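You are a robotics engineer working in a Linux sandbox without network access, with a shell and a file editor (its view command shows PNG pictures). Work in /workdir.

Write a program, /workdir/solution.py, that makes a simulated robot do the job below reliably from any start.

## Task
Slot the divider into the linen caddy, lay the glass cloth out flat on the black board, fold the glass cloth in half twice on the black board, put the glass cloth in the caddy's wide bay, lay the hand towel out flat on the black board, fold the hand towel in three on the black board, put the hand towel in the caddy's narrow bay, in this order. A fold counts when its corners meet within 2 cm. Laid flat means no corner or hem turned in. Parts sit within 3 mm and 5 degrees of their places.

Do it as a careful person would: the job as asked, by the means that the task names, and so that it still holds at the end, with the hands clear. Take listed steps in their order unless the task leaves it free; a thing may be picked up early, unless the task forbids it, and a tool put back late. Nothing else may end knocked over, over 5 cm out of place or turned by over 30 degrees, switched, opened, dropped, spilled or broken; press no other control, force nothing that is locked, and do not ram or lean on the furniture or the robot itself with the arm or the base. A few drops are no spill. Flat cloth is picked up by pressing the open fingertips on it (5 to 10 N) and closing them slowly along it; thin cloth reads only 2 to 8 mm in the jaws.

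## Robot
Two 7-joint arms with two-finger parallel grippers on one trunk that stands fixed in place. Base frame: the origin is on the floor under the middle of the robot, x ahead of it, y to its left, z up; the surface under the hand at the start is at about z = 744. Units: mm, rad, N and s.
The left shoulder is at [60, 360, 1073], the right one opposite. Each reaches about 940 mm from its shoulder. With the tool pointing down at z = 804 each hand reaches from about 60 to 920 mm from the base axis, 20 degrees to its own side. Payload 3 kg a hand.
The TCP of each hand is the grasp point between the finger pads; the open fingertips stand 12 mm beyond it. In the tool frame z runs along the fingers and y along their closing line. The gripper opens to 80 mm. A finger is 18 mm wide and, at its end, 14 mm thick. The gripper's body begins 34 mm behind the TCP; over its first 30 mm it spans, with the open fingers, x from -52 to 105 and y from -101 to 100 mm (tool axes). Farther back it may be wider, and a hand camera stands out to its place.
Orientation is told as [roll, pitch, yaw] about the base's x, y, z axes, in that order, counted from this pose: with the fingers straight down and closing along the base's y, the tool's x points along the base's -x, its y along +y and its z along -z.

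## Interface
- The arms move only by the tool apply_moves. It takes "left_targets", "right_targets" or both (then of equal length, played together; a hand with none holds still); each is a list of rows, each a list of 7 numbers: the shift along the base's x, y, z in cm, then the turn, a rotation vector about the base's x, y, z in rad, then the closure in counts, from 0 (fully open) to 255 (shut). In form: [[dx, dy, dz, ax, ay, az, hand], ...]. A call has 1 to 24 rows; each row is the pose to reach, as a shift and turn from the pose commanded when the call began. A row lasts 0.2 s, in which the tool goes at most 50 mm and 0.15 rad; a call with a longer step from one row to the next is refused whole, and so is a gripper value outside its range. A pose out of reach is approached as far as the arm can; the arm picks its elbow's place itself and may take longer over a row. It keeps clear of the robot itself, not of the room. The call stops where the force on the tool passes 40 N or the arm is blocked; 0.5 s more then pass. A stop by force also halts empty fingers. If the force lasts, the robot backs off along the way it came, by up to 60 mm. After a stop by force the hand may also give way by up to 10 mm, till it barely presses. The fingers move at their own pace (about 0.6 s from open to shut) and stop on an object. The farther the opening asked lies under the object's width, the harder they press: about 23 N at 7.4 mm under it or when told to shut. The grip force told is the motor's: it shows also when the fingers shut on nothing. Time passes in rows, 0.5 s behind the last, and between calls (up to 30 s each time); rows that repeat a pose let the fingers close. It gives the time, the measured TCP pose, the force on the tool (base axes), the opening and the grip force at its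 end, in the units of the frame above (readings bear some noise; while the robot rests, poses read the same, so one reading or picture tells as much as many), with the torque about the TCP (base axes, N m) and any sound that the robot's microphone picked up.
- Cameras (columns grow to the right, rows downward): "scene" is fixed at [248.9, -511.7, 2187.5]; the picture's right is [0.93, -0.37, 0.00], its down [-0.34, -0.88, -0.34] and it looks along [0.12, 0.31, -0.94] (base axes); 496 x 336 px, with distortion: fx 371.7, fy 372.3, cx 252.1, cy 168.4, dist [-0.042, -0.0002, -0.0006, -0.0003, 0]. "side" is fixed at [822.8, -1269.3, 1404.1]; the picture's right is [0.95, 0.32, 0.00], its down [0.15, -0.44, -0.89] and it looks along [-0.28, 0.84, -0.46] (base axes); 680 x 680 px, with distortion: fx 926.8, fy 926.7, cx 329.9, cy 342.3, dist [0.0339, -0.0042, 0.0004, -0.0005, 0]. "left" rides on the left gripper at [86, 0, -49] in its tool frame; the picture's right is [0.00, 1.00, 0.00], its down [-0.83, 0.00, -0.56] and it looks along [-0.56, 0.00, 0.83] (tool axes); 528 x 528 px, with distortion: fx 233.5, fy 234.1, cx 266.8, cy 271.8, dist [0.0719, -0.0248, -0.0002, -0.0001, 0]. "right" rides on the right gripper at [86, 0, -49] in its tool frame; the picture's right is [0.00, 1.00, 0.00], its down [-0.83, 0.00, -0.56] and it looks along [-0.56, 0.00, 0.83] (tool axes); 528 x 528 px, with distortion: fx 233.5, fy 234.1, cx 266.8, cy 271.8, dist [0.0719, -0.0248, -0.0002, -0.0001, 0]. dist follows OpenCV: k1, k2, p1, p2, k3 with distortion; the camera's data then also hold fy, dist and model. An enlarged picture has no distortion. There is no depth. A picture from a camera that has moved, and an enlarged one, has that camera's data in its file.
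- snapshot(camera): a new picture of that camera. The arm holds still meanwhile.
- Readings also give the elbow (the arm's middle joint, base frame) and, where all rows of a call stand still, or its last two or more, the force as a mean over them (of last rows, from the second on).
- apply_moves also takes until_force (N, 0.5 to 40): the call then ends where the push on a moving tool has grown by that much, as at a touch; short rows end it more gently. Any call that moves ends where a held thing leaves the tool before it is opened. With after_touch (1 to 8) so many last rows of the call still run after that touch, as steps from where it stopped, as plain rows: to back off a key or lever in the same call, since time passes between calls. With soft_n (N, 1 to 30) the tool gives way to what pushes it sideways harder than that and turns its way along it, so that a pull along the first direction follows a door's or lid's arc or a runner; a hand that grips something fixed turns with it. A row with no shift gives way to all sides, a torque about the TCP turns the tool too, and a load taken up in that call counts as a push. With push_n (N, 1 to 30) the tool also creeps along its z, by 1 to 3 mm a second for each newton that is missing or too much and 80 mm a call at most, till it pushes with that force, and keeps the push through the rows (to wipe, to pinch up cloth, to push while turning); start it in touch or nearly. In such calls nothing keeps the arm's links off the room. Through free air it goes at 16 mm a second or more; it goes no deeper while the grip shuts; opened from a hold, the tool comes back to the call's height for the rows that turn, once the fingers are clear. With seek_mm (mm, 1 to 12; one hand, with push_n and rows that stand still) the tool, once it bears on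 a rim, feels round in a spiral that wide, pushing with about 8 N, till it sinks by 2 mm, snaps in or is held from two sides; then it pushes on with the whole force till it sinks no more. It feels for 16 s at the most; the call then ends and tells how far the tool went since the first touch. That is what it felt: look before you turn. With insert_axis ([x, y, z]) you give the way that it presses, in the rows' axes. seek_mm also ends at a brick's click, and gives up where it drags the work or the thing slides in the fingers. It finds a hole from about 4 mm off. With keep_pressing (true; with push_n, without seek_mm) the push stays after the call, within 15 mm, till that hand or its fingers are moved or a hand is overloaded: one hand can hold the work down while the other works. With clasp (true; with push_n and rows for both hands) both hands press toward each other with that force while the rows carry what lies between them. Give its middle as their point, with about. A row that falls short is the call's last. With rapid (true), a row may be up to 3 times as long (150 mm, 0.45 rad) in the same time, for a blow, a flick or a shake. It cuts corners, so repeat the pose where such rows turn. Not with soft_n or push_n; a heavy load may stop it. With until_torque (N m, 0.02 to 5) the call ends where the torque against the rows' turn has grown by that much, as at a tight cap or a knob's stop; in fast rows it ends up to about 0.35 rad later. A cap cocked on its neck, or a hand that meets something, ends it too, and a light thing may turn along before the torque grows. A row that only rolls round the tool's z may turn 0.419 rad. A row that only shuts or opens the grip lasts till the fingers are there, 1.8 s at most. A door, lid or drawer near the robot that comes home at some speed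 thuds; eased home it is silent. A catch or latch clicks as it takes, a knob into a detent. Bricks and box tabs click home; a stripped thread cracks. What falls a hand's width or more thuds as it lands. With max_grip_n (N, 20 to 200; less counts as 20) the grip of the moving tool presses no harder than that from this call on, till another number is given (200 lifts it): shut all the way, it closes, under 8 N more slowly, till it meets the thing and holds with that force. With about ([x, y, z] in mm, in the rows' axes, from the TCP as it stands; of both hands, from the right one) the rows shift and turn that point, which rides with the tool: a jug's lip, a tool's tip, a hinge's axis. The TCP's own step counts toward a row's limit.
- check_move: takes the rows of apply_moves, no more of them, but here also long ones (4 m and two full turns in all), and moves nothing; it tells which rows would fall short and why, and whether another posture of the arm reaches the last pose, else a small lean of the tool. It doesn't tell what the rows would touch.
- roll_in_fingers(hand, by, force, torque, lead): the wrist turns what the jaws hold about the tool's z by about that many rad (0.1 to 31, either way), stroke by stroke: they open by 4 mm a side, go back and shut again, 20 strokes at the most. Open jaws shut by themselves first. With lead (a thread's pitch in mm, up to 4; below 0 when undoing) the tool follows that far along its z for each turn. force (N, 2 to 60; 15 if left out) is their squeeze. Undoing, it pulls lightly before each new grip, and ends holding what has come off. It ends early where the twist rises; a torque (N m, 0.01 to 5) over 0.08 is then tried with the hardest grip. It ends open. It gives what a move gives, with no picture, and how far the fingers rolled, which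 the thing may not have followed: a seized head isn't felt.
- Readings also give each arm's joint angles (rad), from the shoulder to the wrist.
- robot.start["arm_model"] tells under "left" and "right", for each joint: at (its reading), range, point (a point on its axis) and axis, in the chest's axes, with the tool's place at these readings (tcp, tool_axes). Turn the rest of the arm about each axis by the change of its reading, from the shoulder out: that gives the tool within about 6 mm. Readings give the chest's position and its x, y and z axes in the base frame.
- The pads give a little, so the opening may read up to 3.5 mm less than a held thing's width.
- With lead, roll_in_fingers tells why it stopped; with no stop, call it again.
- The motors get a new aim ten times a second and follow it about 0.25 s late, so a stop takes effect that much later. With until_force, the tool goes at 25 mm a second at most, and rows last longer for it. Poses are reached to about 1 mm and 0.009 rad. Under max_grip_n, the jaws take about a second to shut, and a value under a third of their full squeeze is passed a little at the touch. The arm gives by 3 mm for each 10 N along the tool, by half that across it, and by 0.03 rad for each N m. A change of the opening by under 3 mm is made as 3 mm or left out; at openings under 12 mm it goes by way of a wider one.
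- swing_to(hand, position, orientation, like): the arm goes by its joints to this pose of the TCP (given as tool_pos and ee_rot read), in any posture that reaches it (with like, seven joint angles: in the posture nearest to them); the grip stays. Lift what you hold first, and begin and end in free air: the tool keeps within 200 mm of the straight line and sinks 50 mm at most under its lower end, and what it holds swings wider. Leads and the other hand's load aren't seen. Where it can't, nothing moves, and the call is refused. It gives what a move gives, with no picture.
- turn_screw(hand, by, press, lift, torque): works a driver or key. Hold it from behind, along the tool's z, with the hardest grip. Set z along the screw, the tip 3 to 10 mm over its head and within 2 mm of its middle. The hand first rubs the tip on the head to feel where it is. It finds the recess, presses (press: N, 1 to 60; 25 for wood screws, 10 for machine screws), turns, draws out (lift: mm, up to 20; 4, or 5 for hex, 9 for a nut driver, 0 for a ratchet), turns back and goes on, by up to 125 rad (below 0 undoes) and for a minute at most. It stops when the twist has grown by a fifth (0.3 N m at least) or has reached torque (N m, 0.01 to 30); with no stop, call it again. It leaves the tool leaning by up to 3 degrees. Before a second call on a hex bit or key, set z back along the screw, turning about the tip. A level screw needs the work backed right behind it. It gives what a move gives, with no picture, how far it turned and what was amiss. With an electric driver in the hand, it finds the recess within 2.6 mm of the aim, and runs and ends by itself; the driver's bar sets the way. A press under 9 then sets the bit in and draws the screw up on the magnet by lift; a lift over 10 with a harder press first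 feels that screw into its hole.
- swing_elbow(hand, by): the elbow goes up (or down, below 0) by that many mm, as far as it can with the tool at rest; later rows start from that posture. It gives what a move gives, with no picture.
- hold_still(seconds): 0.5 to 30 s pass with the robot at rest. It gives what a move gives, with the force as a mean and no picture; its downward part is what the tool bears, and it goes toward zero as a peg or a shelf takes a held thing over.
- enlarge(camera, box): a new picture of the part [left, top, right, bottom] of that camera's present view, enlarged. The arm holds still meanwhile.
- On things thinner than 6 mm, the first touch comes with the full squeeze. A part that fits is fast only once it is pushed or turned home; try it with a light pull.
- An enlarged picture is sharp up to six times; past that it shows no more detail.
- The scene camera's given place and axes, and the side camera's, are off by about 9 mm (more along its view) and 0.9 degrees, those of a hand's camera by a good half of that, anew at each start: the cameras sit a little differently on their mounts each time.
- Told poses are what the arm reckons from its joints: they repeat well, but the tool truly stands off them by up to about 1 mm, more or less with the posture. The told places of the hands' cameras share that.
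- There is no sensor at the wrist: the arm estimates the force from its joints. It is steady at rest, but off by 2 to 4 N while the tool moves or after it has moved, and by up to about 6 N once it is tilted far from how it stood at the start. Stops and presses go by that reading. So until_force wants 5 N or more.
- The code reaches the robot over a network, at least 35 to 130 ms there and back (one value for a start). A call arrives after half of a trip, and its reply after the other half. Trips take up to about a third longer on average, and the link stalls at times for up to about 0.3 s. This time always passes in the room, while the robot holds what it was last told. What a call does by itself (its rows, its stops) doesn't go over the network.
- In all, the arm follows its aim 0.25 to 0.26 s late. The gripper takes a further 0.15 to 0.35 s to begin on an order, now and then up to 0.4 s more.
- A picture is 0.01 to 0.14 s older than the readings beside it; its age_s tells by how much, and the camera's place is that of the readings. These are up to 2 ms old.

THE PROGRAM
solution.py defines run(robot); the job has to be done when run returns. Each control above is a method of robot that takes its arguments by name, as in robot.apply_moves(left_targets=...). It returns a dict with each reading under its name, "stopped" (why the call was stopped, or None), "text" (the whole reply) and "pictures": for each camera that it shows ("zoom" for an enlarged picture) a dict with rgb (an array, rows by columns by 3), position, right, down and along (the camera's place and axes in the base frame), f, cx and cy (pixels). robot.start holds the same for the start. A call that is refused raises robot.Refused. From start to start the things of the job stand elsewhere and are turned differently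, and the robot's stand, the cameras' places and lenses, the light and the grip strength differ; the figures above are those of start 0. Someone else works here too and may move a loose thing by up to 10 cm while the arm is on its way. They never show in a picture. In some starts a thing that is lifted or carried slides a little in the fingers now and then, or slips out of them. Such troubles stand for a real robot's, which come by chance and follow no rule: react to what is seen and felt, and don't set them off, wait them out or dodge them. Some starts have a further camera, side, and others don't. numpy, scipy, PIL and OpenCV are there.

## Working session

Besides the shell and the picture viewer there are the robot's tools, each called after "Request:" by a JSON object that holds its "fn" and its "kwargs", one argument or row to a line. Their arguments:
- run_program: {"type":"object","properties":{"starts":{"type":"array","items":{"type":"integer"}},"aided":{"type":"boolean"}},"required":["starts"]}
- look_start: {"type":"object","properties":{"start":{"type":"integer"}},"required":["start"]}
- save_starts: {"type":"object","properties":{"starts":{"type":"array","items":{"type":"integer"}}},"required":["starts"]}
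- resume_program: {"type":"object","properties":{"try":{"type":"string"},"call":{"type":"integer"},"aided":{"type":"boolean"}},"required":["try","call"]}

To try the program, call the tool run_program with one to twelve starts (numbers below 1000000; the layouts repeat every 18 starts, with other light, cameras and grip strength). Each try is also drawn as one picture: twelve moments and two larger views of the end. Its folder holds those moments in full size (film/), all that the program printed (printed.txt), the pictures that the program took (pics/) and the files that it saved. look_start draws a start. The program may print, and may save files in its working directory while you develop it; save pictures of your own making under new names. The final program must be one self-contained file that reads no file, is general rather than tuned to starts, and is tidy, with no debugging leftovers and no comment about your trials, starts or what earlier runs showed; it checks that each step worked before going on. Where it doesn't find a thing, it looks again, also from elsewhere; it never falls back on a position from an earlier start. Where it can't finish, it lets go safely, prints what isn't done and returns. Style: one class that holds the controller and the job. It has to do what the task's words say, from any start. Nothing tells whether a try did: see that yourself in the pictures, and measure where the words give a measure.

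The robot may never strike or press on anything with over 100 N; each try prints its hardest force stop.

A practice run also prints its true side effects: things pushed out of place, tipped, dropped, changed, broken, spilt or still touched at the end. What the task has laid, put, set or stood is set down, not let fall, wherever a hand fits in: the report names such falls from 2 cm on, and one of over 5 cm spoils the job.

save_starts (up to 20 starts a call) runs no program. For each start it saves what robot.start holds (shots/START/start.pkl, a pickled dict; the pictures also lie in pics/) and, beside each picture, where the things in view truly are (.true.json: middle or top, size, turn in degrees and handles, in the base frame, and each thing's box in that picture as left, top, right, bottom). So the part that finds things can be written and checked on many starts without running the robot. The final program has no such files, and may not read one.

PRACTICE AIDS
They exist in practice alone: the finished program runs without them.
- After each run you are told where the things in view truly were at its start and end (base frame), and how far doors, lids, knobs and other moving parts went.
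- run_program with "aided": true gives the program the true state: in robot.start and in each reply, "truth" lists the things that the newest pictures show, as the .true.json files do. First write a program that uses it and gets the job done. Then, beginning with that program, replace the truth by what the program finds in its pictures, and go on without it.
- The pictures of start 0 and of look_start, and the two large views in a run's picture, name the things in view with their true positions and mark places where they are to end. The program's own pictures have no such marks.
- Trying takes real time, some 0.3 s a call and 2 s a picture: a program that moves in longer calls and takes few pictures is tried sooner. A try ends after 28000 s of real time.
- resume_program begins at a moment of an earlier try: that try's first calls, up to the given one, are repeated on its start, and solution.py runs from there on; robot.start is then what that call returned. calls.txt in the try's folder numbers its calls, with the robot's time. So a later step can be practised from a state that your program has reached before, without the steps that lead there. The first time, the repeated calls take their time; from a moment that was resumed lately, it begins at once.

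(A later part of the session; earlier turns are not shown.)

```bash
cd /workdir; ls; wc -l src/*; cat src/a_head.py src/c_motion.py src/e_pinch.py
```

```text
__pycache__
a_tmp.py
calls.py
cs.py
ctx.py
e1.py
e2.py
exp
fd.py
fs.py
l.sh
lg.sh
lib.py
me.py
mk.sh
mont.py
nips.py
off.py
ov.py
pics
pk.py
pl.py
pv.py
runs
sd.py
shots
show.py
sm.py
solution.py
src
src_b29
src_b43
src_b47
src_b63
src_v1
st.py
start0
sub.py
t1.py
t10.py
t11.py
t12.py
t13.py
t14.py
t15.py
t16.py
t17.py
t2.py
t3.py
t4.py
t5.py
t6.py
t7.py
t8.py
t9.py
ta.py
tx.py
v.sh
view
   161 src/a_head.py
   310 src/b1_view.py
   174 src/b2_cloth.py
   270 src/c_motion.py
   132 src/d_look.py
   159 src/d_z_divider.py
    71 src/dev.py
   137 src/e_pinch.py
   274 src/f_spread.py
   156 src/g_fold.py
   104 src/h_stow.py
    50 src/i_job.py
     4 src/z_run.py
  2002 total
"""Fit a linen caddy's divider, then spread, fold and stow a glass cloth and a hand towel.

Lengths are in mm, angles in rad, places in the robot's base frame.
"""
from collections import namedtuple
from itertools import combinations, product

import cv2
import numpy as np
from scipy import ndimage
from scipy.optimize import least_squares
from scipy.spatial.transform import Rotation

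STEPS = ("slot the divider into the caddy", "lay the glass cloth out flat", "fold the glass cloth in half twice",
         "put the glass cloth in the wide bay", "lay the hand towel out flat", "fold the hand towel in three",
         "put the hand towel in the narrow bay")

HANDS = ("left", "right")
SIDE = {"left": 1.0, "right": -1.0}
OTHER = {"left": "right", "right": "left"}
TOOL_DOWN = np.diag([-1.0, 1.0, -1.0])
UP = np.array([0.0, 0.0, 1.0])

# The arm.
UPPER_ARM, FOREARM, WRIST_OFFSET, HAND_LENGTH = 326.6, 392.8, 88.0, 207.0
WRIST_FAR, WRIST_NEAR, WRIST_OUT = 709.0, 205.0, 145.0
YAW_RANGE = (-3.45, 1.9)                # of the left tool against its arm; mirrored on the right
FINGERTIP = 12.0                        # beyond the TCP
GIVE = 0.3                              # mm for each N along the tool
CAMERA_MOUNT = np.array([86.0, 0.0, -48.0])
FINGER_ROW, PALM_ROW = 0.22, 0.68       # a hand's own parts show below these slopes in its picture
HAND_SPHERES = np.array([[0, 0, -250, 50], [0, 0, -200, 50], [0, 0, -150, 48], [0, 0, -110, 50], [0, 0, -65, 36],
                         [42, -42, -130, 32], [-38, 0, -95, 24], [0, 40, -65, 36], [0, -40, -65, 36],
                         [0, 76, -65, 34], [0, -76, -65, 34], [88, 0, -55, 28], [0, 18, -5, 18], [0, -18, -5, 18]], float)
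UNDERSIDE = np.array([[x, y, -34.0] for x in (-52, -10, 34) for y in np.linspace(-101, 101, 15)]
                     + [[x, y, -34.0] for x in (66, 86, 105) for y in (-22, 0, 22)])    # of gripper and camera

# The workplace.
BOARD_Z, TABLE_Z = 744.0, 740.0
RIM_Z, CADDY_FLOOR_Z, CADDY_WALL = 795.0, 746.0, 8.0
CADDY_SIZE = np.array([306.0, 374.0])
SLOT_OFFSET = 23.0                      # from the caddy's middle
DIVIDER_SIZE, DIVIDER_HEIGHT = np.array([288.0, 12.0]), 52.0

# Handling.
TRAVEL_Z = 890.0
BETWEEN_HANDS = np.array([520.0, 0.0])   # where both hands work best together
ARM_GAP = 22.0                          # kept between the arms
HEM_INSET = 12.0                        # a corner is pinched so far along its hem
CREASE_INSET = 33.0                     # and so far if it lies on a crease, which a pinch would kink
HEM_SLACK = 1.5                         # each hand gives so much, as a taut hem snaps aside when let go
HEM_LIP = 29.0                          # the strip along a pinched hem that stands upright in the fingers
HEM_FOOT = 15.0                         # how far that strip stands out under the fingertips
DOUBLE_NIP = (32.0, 2.9, 10.0)          # bite, pressed thickness and gap with which two hems are pinched at once
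RIDGE = 60.0                            # so much of a folded cloth's end is pinched up to carry it
PINCH_DRAW = 8.0                        # closing draws the cloth so far toward the pinch
PINCH_PUSH = 7.5                        # N
HANDS_APART = 135.0                     # along a divider that one hand passes to the other
DIVIDER_BITE = 13.0                     # the TCP under the divider's top

# A cloth: its sides, how thick one layer is, how much of a hem the fingers take, its layers once folded, and
# for each fold how far ahead of the fingers the hem comes to lie.
Cloth = namedtuple("Cloth", "name long short layer bite layers throws")
GLASS_CLOTH = Cloth("glass cloth", 427.0, 309.0, 2.0, 26.0, 4, (40.0, 52.0))
HAND_TOWEL = Cloth("hand towel", 354.0, 244.0, 3.7, 27.0, 3, (35.0, 31.0))

# A tool pose: TCP, turn about the vertical, opening, and lean (a rotation vector; None: as reach needs).
Pose = namedtuple("Pose", "at yaw opening lean", defaults=(None, None, None))

# A tip of a cloth's outline: its place, the ways along its two edges, the angle between these, how much
# it looks like a corner that lies open, and how often it has been tried.
Tip = namedtuple("Tip", "at edges angle square misses", defaults=(0.0,))

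# A planned hang: how awkward it is, the tips, their nips and poses, the stages up and down, and the place.
Hang = namedtuple("Hang", "cost tips nips poses up down place")

# A planned fold: how awkward it is, the corners that move, their nips and poses, the stages that lift them,
# the arch that follows, the corners that stay, and the footprint and the layers that result.
Fold = namedtuple("Fold", "cost near nips poses up arch far after layers")

# The way of two hands over a fold: where the fingertips end, the direction, the height, the yaws, and by
# how much the hands lean on the way so as to see ahead.
Arch = namedtuple("Arch", "goals way rise yaws peek")

# A planned carry of a folded cloth: how awkward it is, the packet with its first side toward the end that is
# held, the nip and its pose, the stages that lift it, and the direction and yaw with which it is laid down.
Carry = namedtuple("Carry", "cost packet nips poses up way yaw")


class Trouble(Exception):
    """A step did not work."""


def unit(v):
    v = np.asarray(v, float)
    return v / max(np.linalg.norm(v), 1e-9)


def heading(angle):
    return np.array([np.cos(angle), np.sin(angle)])


def angle_of(v):
    return float(np.arctan2(v[1], v[0]))


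def normal_of(v):
    return np.array([-v[1], v[0]])


def wrap(angle, period=2 * np.pi):
    return (angle + period / 2) % period - period / 2


def count_near(places, xy):
    return sum(np.linalg.norm(place - xy) < 60 for place in places)


def loft(cloth, layers):
    """How high so many layers of a cloth lie when nothing presses them."""
    return (1.8 * layers - 0.6) * cloth.layer


def at_height(xy, z):
    return np.array([xy[0], xy[1], z], float)


def turn(vector):
    return cv2.Rodrigues(np.asarray(vector, float))[0]


def turn_between(first, second):
    return Rotation.from_matrix(second @ first.T).as_rotvec()


def tool_axes(yaw, lean):
    return turn(lean) @ turn(yaw * UP) @ TOOL_DOWN


def lean_toward(way):
    """The lean that points the fingers toward a level direction, by as many rad as that is long."""
    return at_height(-normal_of(way), 0.0)


def fingertips(pose):
    return pose.at + FINGERTIP * tool_axes(pose.yaw, pose.lean)[:, 2]


class Nip(namedtuple("Nip", "at closing opening dip cost astride", defaults=(0.0, 0.0, False))):
    """A way to pinch cloth: where, along what line and from what opening the fingers close, by what angle the
    finger behind dips under the one ahead, how much less it is liked than the best way, and whether both
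    fingers stand beside the cloth."""

    @staticmethod
    def at_edge(at, inward, bite, thickness, gap=14.0):
        """One finger on the cloth and one beside it, which turns the edge up between them."""
        return Nip(at + (bite - gap) / 2 * inward, inward, bite + gap, (thickness - 1.2) / (bite + gap + 14))

    def fingers(self):
        return self.at + np.outer((1, -1), self.closing) * (self.opening / 2 + 7)


class LinenJob:
    """The controller and the job."""

    def __init__(self, robot):
        self.robot = robot
        self.state = robot.start
        chest = np.array(robot.start["chest position"])
        self.shoulder = {h: chest + robot.start["arm_model"][h]["point"][0] for h in HANDS}
        self.opening = {h: 80.0 for h in HANDS}
        self.sunk = {h: 0.0 for h in HANDS}
        self.mount = {h: np.zeros(6) for h in HANDS}
        self.tint = {}
        self.held = []
        self.arm_room = ARM_GAP
        self.table = self.board = self.caddy = self.slot = self.heap = None

    # ------------------------------------------------------------------ arm geometry

    def tcp(self, hand):
        return np.array(self.state[hand + "_tool_pos"], float)

    def axes(self, hand):
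        return Rotation.from_euler("xyz", self.state[hand + "_ee_rot"]).as_matrix() @ TOOL_DOWN

    def width(self, hand):
        return float(self.state[hand + "_width"])

    def force(self, hand):
        return np.array(self.state[hand + "_force"], float)

    def bearing(self, hand, at):
        return angle_of(np.asarray(at)[:2] - self.shoulder[hand][:2])

    def pose(self, hand):
        """The present pose, with the yaw counted within the wrist's range."""
        at, axes = self.tcp(hand), self.axes(hand)
        cross = np.cross(-UP, axes[:, 2])
        lean = unit(cross) * np.arctan2(np.linalg.norm(cross), -axes[2, 2])
        yaw = angle_of((turn(-lean) @ axes @ TOOL_DOWN)[:, 0])
        middle = self.bearing(hand, at) + SIDE[hand] * np.mean(YAW_RANGE)
        return Pose(at, middle + wrap(yaw - middle), self.opening[hand], lean)

    def yaws(self, hand, at, yaw, period=np.pi):
        """Those of the equivalent yaws that the wrist can take at a place."""
        bearing = self.bearing(hand, at)
        options = bearing + wrap(yaw - bearing, period) + period * np.arange(-2, 3)
        return [y for y in options if YAW_RANGE[0] <= SIDE[hand] * (y - bearing) <= YAW_RANGE[1]]

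    def needed_lean(self, hand, at):
        """The least outward lean of the fingers with which a place is reached; None if there is none."""
        offset = np.asarray(at) - self.shoulder[hand]
        tilt = np.linspace(-0.7, 1.3, 401)
        out = np.hypot(*offset[:2]) - HAND_LENGTH * np.sin(tilt) - WRIST_OFFSET * np.cos(tilt)
        up = offset[2] + HAND_LENGTH * np.cos(tilt) - WRIST_OFFSET * np.sin(tilt)
        span = np.hypot(out, up)
        fits = tilt[(span <= WRIST_FAR) & (span >= WRIST_NEAR) & (out >= WRIST_OUT)]
        return float(fits[np.argmin(np.abs(fits))]) if len(fits) else None

    def lean_for(self, hand, at):
        tilt = self.needed_lean(hand, at)
        if tilt is None:
            raise Trouble("a place is out of the %s hand's reach" % hand)
        return lean_toward(heading(self.bearing(hand, at)) * tilt)

    def wrist(self, hand, at, along):
        """Where the wrist is, from the shoulder, with the TCP at a place and the fingers along a direction."""
        offset = at - HAND_LENGTH * along - self.shoulder[hand]
        return offset - WRIST_OFFSET * unit(offset - (offset @ along) * along)

    def reaches(self, hand, pose):
        wrist = self.wrist(hand, pose.at, tool_axes(pose.yaw, pose.lean)[:, 2])
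        twist = SIDE[hand] * (pose.yaw - self.bearing(hand, pose.at))
        return (WRIST_NEAR <= np.linalg.norm(wrist) <= WRIST_FAR and np.hypot(*wrist[:2]) >= WRIST_OUT
                and YAW_RANGE[0] <= twist <= YAW_RANGE[1])

    def clears(self, pose):
        """Whether gripper and camera keep off the table and the caddy in a pose."""
        under = pose.at + UNDERSIDE @ tool_axes(pose.yaw, pose.lean).T
        return bool(np.all(under[:, 2] > np.where(self.caddy.outside(under) < 6, RIM_Z + 1.5, BOARD_Z + 9)))

    def fitted(self, hand, point, yaw, lean, axis):
        """The pose with the fingertips at a point that leans about an axis no further than it must; or None."""
        for tilt in np.outer(np.arange(33) * 0.04, (1, -1)).ravel()[1:]:
            leaning = lean + tilt * axis
            pose = Pose(point - FINGERTIP * tool_axes(yaw, leaning)[:, 2], yaw, None, leaning)
            if self.reaches(hand, pose) and self.clears(pose):
                return pose
        return None

    def stance(self, points, yaws, dips=None, lean=0.0):
        """Poses that bring the fingertips of one hand or both to points; None if there are none.

        Hands that come close lean apart. With dips, a hand leans by these along its closing line and by no more.
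        """
        best = None
        for splay in np.arange(5) * 0.08:
            poses = {}
            for hand, point in points.items():
                wish = lean + lean_toward(splay * unit(points.get(OTHER[hand], point) - point))
                axis = lean_toward(heading(yaws[hand] if dips else self.bearing(hand, point)))
                poses[hand] = self.fitted(hand, point, yaws[hand], (wish @ axis) * axis + dips[hand] if dips else wish, axis)
                if poses[hand] is None:
                    return best
            spare = np.inf if len(poses) == 1 else self.arm_gap(poses) - self.arm_room
            if spare > max(30 - 100 * splay, 0):
                return poses
            best = best or (poses if spare > 0 else None)
        return best

    def arm_spheres(self, hand, pose):
        """Spheres (x, y, z, radius) that cover forearm, wrist, gripper and camera in a pose."""
        lean = self.lean_for(hand, pose.at) if pose.lean is None else pose.lean
        axes, shoulder = tool_axes(pose.yaw, lean), self.shoulder[hand]
        wrist = self.wrist(hand, pose.at, axes[:, 2])
        span, ahead = np.linalg.norm(wrist), unit(wrist)
        foot = (UPPER_ARM ** 2 - FOREARM ** 2 + span ** 2) / (2 * span)
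        elbow = foot * ahead + np.sqrt(max(UPPER_ARM ** 2 - foot ** 2, 0)) * unit(UP - ahead[2] * ahead)
        plate = at_height(unit(normal_of(ahead)), 0.0)
        links = [[*(shoulder + wrist + t * (elbow - wrist) + aside * plate), radius]
                 for t, aside, radius in ((0, 0, 58), (0, 80, 50), (0.17, 75, 48), (0.35, 55, 48), (0.45, 0, 60),
                                          (0.63, 0, 65), (0.8, 0, 80), (1, 0, 100))]
        return np.vstack([links, np.c_[pose.at + HAND_SPHERES[:, :3] @ axes.T, HAND_SPHERES[:, 3]]])

    def arm_gap(self, poses):
        """The clearance between the two arms in these poses."""
        a, b = (self.arm_spheres(hand, poses[hand]) for hand in HANDS)
        return float((np.linalg.norm(a[:, None, :3] - b[None, :, :3], axis=2) - a[:, None, 3] - b[None, :, 3]).min())

    # ------------------------------------------------------------------ moving

    def apply(self, rows, **options):
        """Play rows of (TCP, tool axes, opening) for one hand or both."""
        for hand, poses in rows.items():
            axes = self.axes(hand)
            origin = self.tcp(hand) + self.sunk[hand] * axes[:, 2]
            options[hand + "_targets"] = [
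                [*((at - origin) / 10).tolist(), *turn_between(axes, aim).tolist(), int(round(255 * (1 - gap / 80)))]
                for at, aim, gap in poses]
< truncated lines 376-380 >
...ped"]

    def leg(self, hand, start, end, count):
        """Rows that lead from one pose to the next."""
        rest = start.lean - self.lean_for(hand, start.at) if end.lean is None else None
        rows = []
        for t in np.arange(count + 1) / count:
            at = start.at + t * (end.at - start.at)
            if end.lean is None:
                lean = self.lean_for(hand, at) + (1 - t) * rest
            else:
                lean = start.lean + t * (end.lean - start.lean)
            rows.append((at, tool_axes(start.yaw + t * (end.yaw - start.yaw), lean), end.opening))
        return rows, end._replace(lean=lean)

    def move(self, stages, pace=44.0, **options):
        """Lead hands through stages of {hand: pose}, at so many mm a row. Returns why it stopped, if it did."""
        rapid = pace > 46
        turn_pace = 0.36 if rapid else 0.135
        now = {hand: self.pose(hand) for hand in stages[0]}
        rows = {hand: [] for hand in now}
        for stage in stages:
            goals = {hand: Pose(now[hand].at if goal.at is None else np.asarray(goal.at, float),
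                                now[hand].yaw if goal.yaw is None else goal.yaw,
                                now[hand].opening if goal.opening is None else goal.opening, goal.lean)
                     for hand, goal in stage.items()}
            count = max(1, *(int(np.ceil(np.linalg.norm(goals[h].at - now[h].at) / pace)) for h in now))
            while True:
                legs = {hand: self.leg(hand, now[hand], goals[hand], count) for hand in now}
                widest = max(np.linalg.norm(turn_between(a[1], b[1]))
                             for part, _ in legs.values() for a, b in zip(part, part[1:]))
                if widest <= turn_pace:
                    break
                count = max(count + 1, int(count * widest / turn_pace))
            for hand, (part, now[hand]) in legs.items():
                rows[hand] += part[1:]
        if rapid:
            options["rapid"] = True
        return self.play(rows, **options)

    def play(self, rows, **options):
        """Play any number of rows; two hands whose arms meet lean apart and go on. Returns why it stopped, if it did."""
        splays = 3 * (len(rows) > 1)
        while all(rows.values()):
            stopped = self.apply({hand: rows[hand][:24] for hand in rows}, **options)
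            misses = np.max([[np.linalg.norm(self.tcp(hand) - at) for at, _, _ in rows[hand][:24]] for hand in rows], axis=0)
            reached = 24 if misses[-1] < 12 else np.argmin(misses)
            rows = {hand: rows[hand][reached:] for hand in rows}
            if splays and (stopped or reached < 24) and "other arm" in self.state["text"]:
                splays -= 1
                self.log("SPLAY", reached)
                for hand in rows:
                    tilt = turn(lean_toward(0.1 * unit((self.tcp(OTHER[hand]) - self.tcp(hand))[:2])))
                    here = self.tcp(hand), self.axes(hand), self.opening[hand]
                    rows[hand] = [(at, tilt @ axes, gap) for at, axes, gap in [here] + rows[hand]]
            elif stopped or not reached:
                return stopped or "fell short"
        return None

    def go(self, stages, pace=44.0):
        """A move that has to arrive."""
        stopped = self.move(stages, pace)
        if stopped:
            raise Trouble("a move ended early: %s" % stopped)

    def grip(self, hands, openings, **options):
        """Work the fingers where the hands stand."""
        return self.apply({hand: [(self.tcp(hand) + self.sunk[hand] * self.axes(hand)[:, 2], self.axes(hand), gap)
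                                  for gap in openings] for hand in hands}, **options)

    def rest_pose(self, hand):
        at = at_height(self.shoulder[hand][:2] + 400 * heading(0.75 * SIDE[hand]), 1080)
        return Pose(at, 0.0, 80.0, np.zeros(3))

    def camera_pose(self, hand, eye, yaw, tilt):
        """The pose that puts a hand's camera at a place, the fingers tilted back under it by an angle."""
        lean = lean_toward(-heading(yaw) * tilt)
        return Pose(eye - tool_axes(yaw, lean) @ CAMERA_MOUNT, yaw, 80.0, lean)

    def route_gap(self, stages):
        """The least clearance between the arms on the way through pairs of poses."""
        return min(self.arm_gap({h: Pose(*(p + t * (q - p) for p, q in zip(a[h], b[h]))) for h in HANDS})
                   for a, b in zip(stages, stages[1:]) for t in np.linspace(0, 1, 10))

    def travel(self, goals):
        """Take empty hands to poses by way of free air; a hand without one is parked. Returns why it stopped, if it did."""
        def shifted(poses, apart):
            across = at_height(unit((poses["left"].at - poses["right"].at)[:2]), 0.0)
            moved = {}
            for hand, pose in poses.items():
                pose = pose._replace(at=at_height(pose.at, max(pose.at[2], TRAVEL_Z)))
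                aside = pose._replace(at=pose.at + SIDE[hand] * apart * across)
                moved[hand] = aside if self.reaches(hand, aside) else pose
            return moved

        def parked(hand, pose):
            rest = self.rest_pose(hand)
            return rest._replace(yaw=self.bearing(hand, rest.at) + pose.yaw - self.bearing(hand, pose.at))

        goals = {hand: goals.get(hand) or self.rest_pose(hand) for hand in HANDS}
        now = {hand: self.pose(hand) for hand in HANDS}
        first, last, out, back = shifted(now, 0), shifted(goals, 0), shifted(now, 90), shifted(goals, 90)
        detours = [[], [back], [out], [out, back]] + [[{**first, h: back[h]}, back] for h in HANDS]
        detours.append([out] + [{h: parked(h, poses[h]) for h in HANDS} for poses in (now, goals)] + [back])
        wanted = min(50, self.arm_gap(first) - 3, self.arm_gap(last) - 3)
        detour = next((d for d in detours if self.route_gap([first, *d, last]) > wanted), detours[-1])
        stages = [first] * int(min(p.at[2] for p in now.values()) < TRAVEL_Z - 30) + detour + [last]
        stages += [goals] * int(min(p.at[2] for p in goals.values()) < TRAVEL_Z)
        return self.move(stages, 100.0)

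    def untwist(self):
        """Bring back up an elbow that has swung aside, as the clearance between the arms counts on that."""
        for hand in HANDS:
            pose, angles = self.pose(hand), self.state[hand + "_joint angles"]
            ahead = unit(self.wrist(hand, pose.at, self.axes(hand)[:, 2])[:2])
            elbow = self.state[hand + "_elbow"] - self.shoulder[hand]
            if abs(elbow[:2] @ normal_of(ahead)) > 110 or abs(angles[2]) > 1.0:
                base = -SIDE[hand] * angle_of(ahead)
                like = [base, np.arctan2(elbow[:2] @ ahead, elbow[2]) - 0.255, 0.0, angles[3], 0.0, angles[5],
                        base + SIDE[hand] * pose.yaw]
                self.log("untwist", hand, elbow[:2] @ normal_of(ahead), angles)
                try:
                    self.state = self.robot.swing_to(hand=hand, position=pose.at.tolist(), like=[float(a) for a in like],
                                                     orientation=list(self.state[hand + "_ee_rot"]))
                except self.robot.Refused:
                    continue
                self.log("untwisted", self.state[hand + "_joint angles"])

    # ------------------------------------------------------------------ pinching cloth

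    def surface(self, nip):
        """The height of what lies under the higher of the two fingers."""
        return self.level(nip.fingers(), 9.0)

    def nips(self, cloth, outline, tip, toward=None):
        """The ways to pinch a tip of the cloth; toward is where the other hand will hold it."""
        inward = unit(tip.edges[0] + tip.edges[1])
        nips = []
        if tip.square > 0.4:
            for along, across in (tip.edges, tip.edges[::-1]):
                nips.append(Nip.at_edge(tip.at + HEM_INSET * along, across, cloth.bite, cloth.layer)._replace(cost=tip.misses))
        for skew in (0.0, 0.4, -0.4, 0.8, -0.8):
            closing = heading(angle_of(inward) + np.pi / 2 + skew)
            cost = 0.5 * abs(skew) + 1.3 * (tip.square > 0.4)
            for depth in (32.0, 24.0):
                low, high = outline.span(tip.at + depth * inward, closing)
                if high - low < 68:
                    at = tip.at + depth * inward + (low + high) / 2 * closing
                    nips.append(Nip(at, closing, min(high - low + 24, 80.0), 0.0, cost + 0.5 * tip.misses, True))
                    break
            if high - low > 50:
                nips.append(Nip(tip.at + 36 * inward, closing, 54.0, 0.0, cost + 0.3))
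        for nip in nips:
            crowded = self.heap is not None and self.heap.outside(nip.fingers()).min() < 8
            yield nip._replace(cost=nip.cost + 2.0 * crowded + (0.0 if toward is None else 0.9 * abs(nip.closing @ toward) ** 2))

    def pinch_stances(self, nips, thickness):
        """Every set of poses in which the hands can make these nips, each with how awkward it is."""
        points = {h: at_height(nip.at, self.surface(nip) + thickness) for h, nip in nips.items()}
        dips = {h: lean_toward(nip.dip * nip.closing) for h, nip in nips.items()}
        for yaws in product(*(self.yaws(h, nip.at, angle_of(nip.closing) - np.pi / 2) for h, nip in nips.items())):
            poses = self.stance(points, dict(zip(nips, yaws)), dips)
            if poses:
                yield sum(nips[h].cost + 2 * np.linalg.norm(poses[h].lean - dips[h]) for h in nips), poses

    def holds(self, hand):
        return self.opening[hand] == 0 and self.width(hand) > 0.45

    @staticmethod
    def over(nips, poses, height):
        """The poses with the open fingertips a height over their nips."""
        return {h: p._replace(at=p.at + (height + 9 * np.linalg.norm(p.lean)) * UP, opening=nips[h].opening)
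                for h, p in poses.items()}

    def press(self, nips, poses, slack, then=()):
        """Press the open fingertips down, from slack mm over the poses on; then go through some openings.

        False if the hands haven't got there; two hands then keep farther apart the next time.
        """
        if self.move([self.over(nips, poses, slack + 12), self.over(nips, poses, slack)], 30.0) == "fell short":
            self.arm_room += 12.0 * (len(poses) > 1)
            self.log("PRESS FELL SHORT", self.arm_room, self.state["text"][:200])
            self.move([self.shifted(poses, 100 * UP)])
            return False
        self.apply({h: [(self.tcp(h), self.axes(h), gap) for gap in [nips[h].opening] * int(3 + slack / 3) + list(then)]
                    for h in poses}, push_n=PINCH_PUSH)
        return True

    def pinch(self, nips, poses, slack, lift):
        """Press the open fingertips down, close them along the cloth and lift.

        Returns whether every hand holds; if not, all have let go again.
        """
        astride = any(nip.astride for nip in nips.values())
        if not self.press(nips, poses, slack, [] if astride else [0.0, 0.0]):
            return False
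        if astride:
            self.apply({h: [(self.tcp(h) + (0.4 if nip.astride else -self.sunk[h]) * UP, self.axes(h), gap)
                            for gap in (nip.opening, 0.0, 0.0)] for h, nip in nips.items()})
        if max(map(self.width, poses)) > 25:
            self.grip(poses, [0.0])
        self.log("pinched", [(h, nips[h].dip > 0, fingertips(self.pose(h))[2] - self.surface(nips[h]), self.width(h), self.state[h + "_finger_force"], self.force(h)[2]) for h in poses])
        stopped = self.move([self.shifted(poses, lift)])
        self.log("lifted", [self.width(h) for h in poses])
        if not stopped and all(map(self.holds, poses)):
            return True
        self.put_back(nips, poses)
        return False

    def put_back(self, nips, poses):
        """Lower whatever has been pinched up to where it lay, and let go."""
        if any(map(self.holds, poses)):
            self.move([{h: p._replace(at=p.at + at_height(-4 * nips[h].closing * (nips[h].dip > 0), 5)) for h, p in poses.items()}], 24.0)
        self.let_go(poses)

    def shifted(self, hands, shift):
        """The stage in which hands have moved on by a shift without turning."""
        return {h: self.pose(h)._replace(at=self.tcp(h) + shift) for h in hands}

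    def let_go(self, hands, away=(0.0, 0.0), opening=60.0):
        """Open the fingers and draw them off the cloth; a leaning hand rises as they part."""
        rise = max(abs(self.axes(h)[2, 1]) for h in hands) * opening / 2
        if rise > 3:
            self.grip(hands, [max(map(self.width, hands)) + 14])
            self.move([self.shifted(hands, at_height(0.5 * np.asarray(away), rise))])
        self.grip(hands, [opening])
        self.move([self.shifted(hands, at_height(away, height)) for height in (28, 110)])

    def lay_hem(self, way, tilted, opening, stroked):
        """Let go of a hem that stands upright on its foot under both hands, and stroke it over forward.

        The fingers open when they are so far ahead and down as tilted says, and go on to stroked.
        """
        def stage(ahead, down):
            return self.stance({h: fingertips(pose) + at_height(ahead * way, -down) for h, pose in start.items()},
                               {h: pose.yaw for h, pose in start.items()}) or self.shifted(HANDS, 0.0)

        start = {h: self.pose(h) for h in HANDS}
        self.move([stage(*tilted)], 12.0)
        self.dbg("tilted")
        self.grip(HANDS, [opening])
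        self.dbg("opened")
        self.move([stage(*stroked)], 12.0)
        self.dbg("stroked")
        self.move([self.shifted(HANDS, height * UP) for height in (28, 110)])

    def slide(self, start, goal, thickness):
        """Press on folded cloth and slide it from one footprint to another."""
        swing, options = wrap(goal.yaw - start.yaw), []
        for hand in HANDS:
            nips = {hand: Nip(start.world((-25, 0)), start.axes[1], 70.0)}
            for cost, poses in self.pinch_stances(nips, thickness):
                end = self.stance({hand: at_height(goal.world((-25, 0)), fingertips(poses[hand])[2])},
                                  {hand: poses[hand].yaw + swing}, {hand: np.zeros(3)})
                if end:
                    options.append((cost + 2 * np.linalg.norm(end[hand].lean) + 0.05 * abs(end[hand].yaw), hand, nips, poses, end))
        if not options:
            raise Trouble("the cloth lies out of reach")
        _, hand, nips, poses, end = min(options, key=lambda option: option[0])
        if not self.travel(self.over(nips, poses, 70)) and self.press(nips, poses, 7.0):
            sunk = (poses[hand].at - self.tcp(hand))[2] + self.sunk[hand]
            self.move([{hand: end[hand]._replace(at=end[hand].at - sunk * UP)}], 20.0, push_n=PINCH_PUSH - 1)
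            self.log("slid", fingertips(self.pose(hand)), self.force(hand))
            self.move([self.shifted([hand], 100 * UP)])
```

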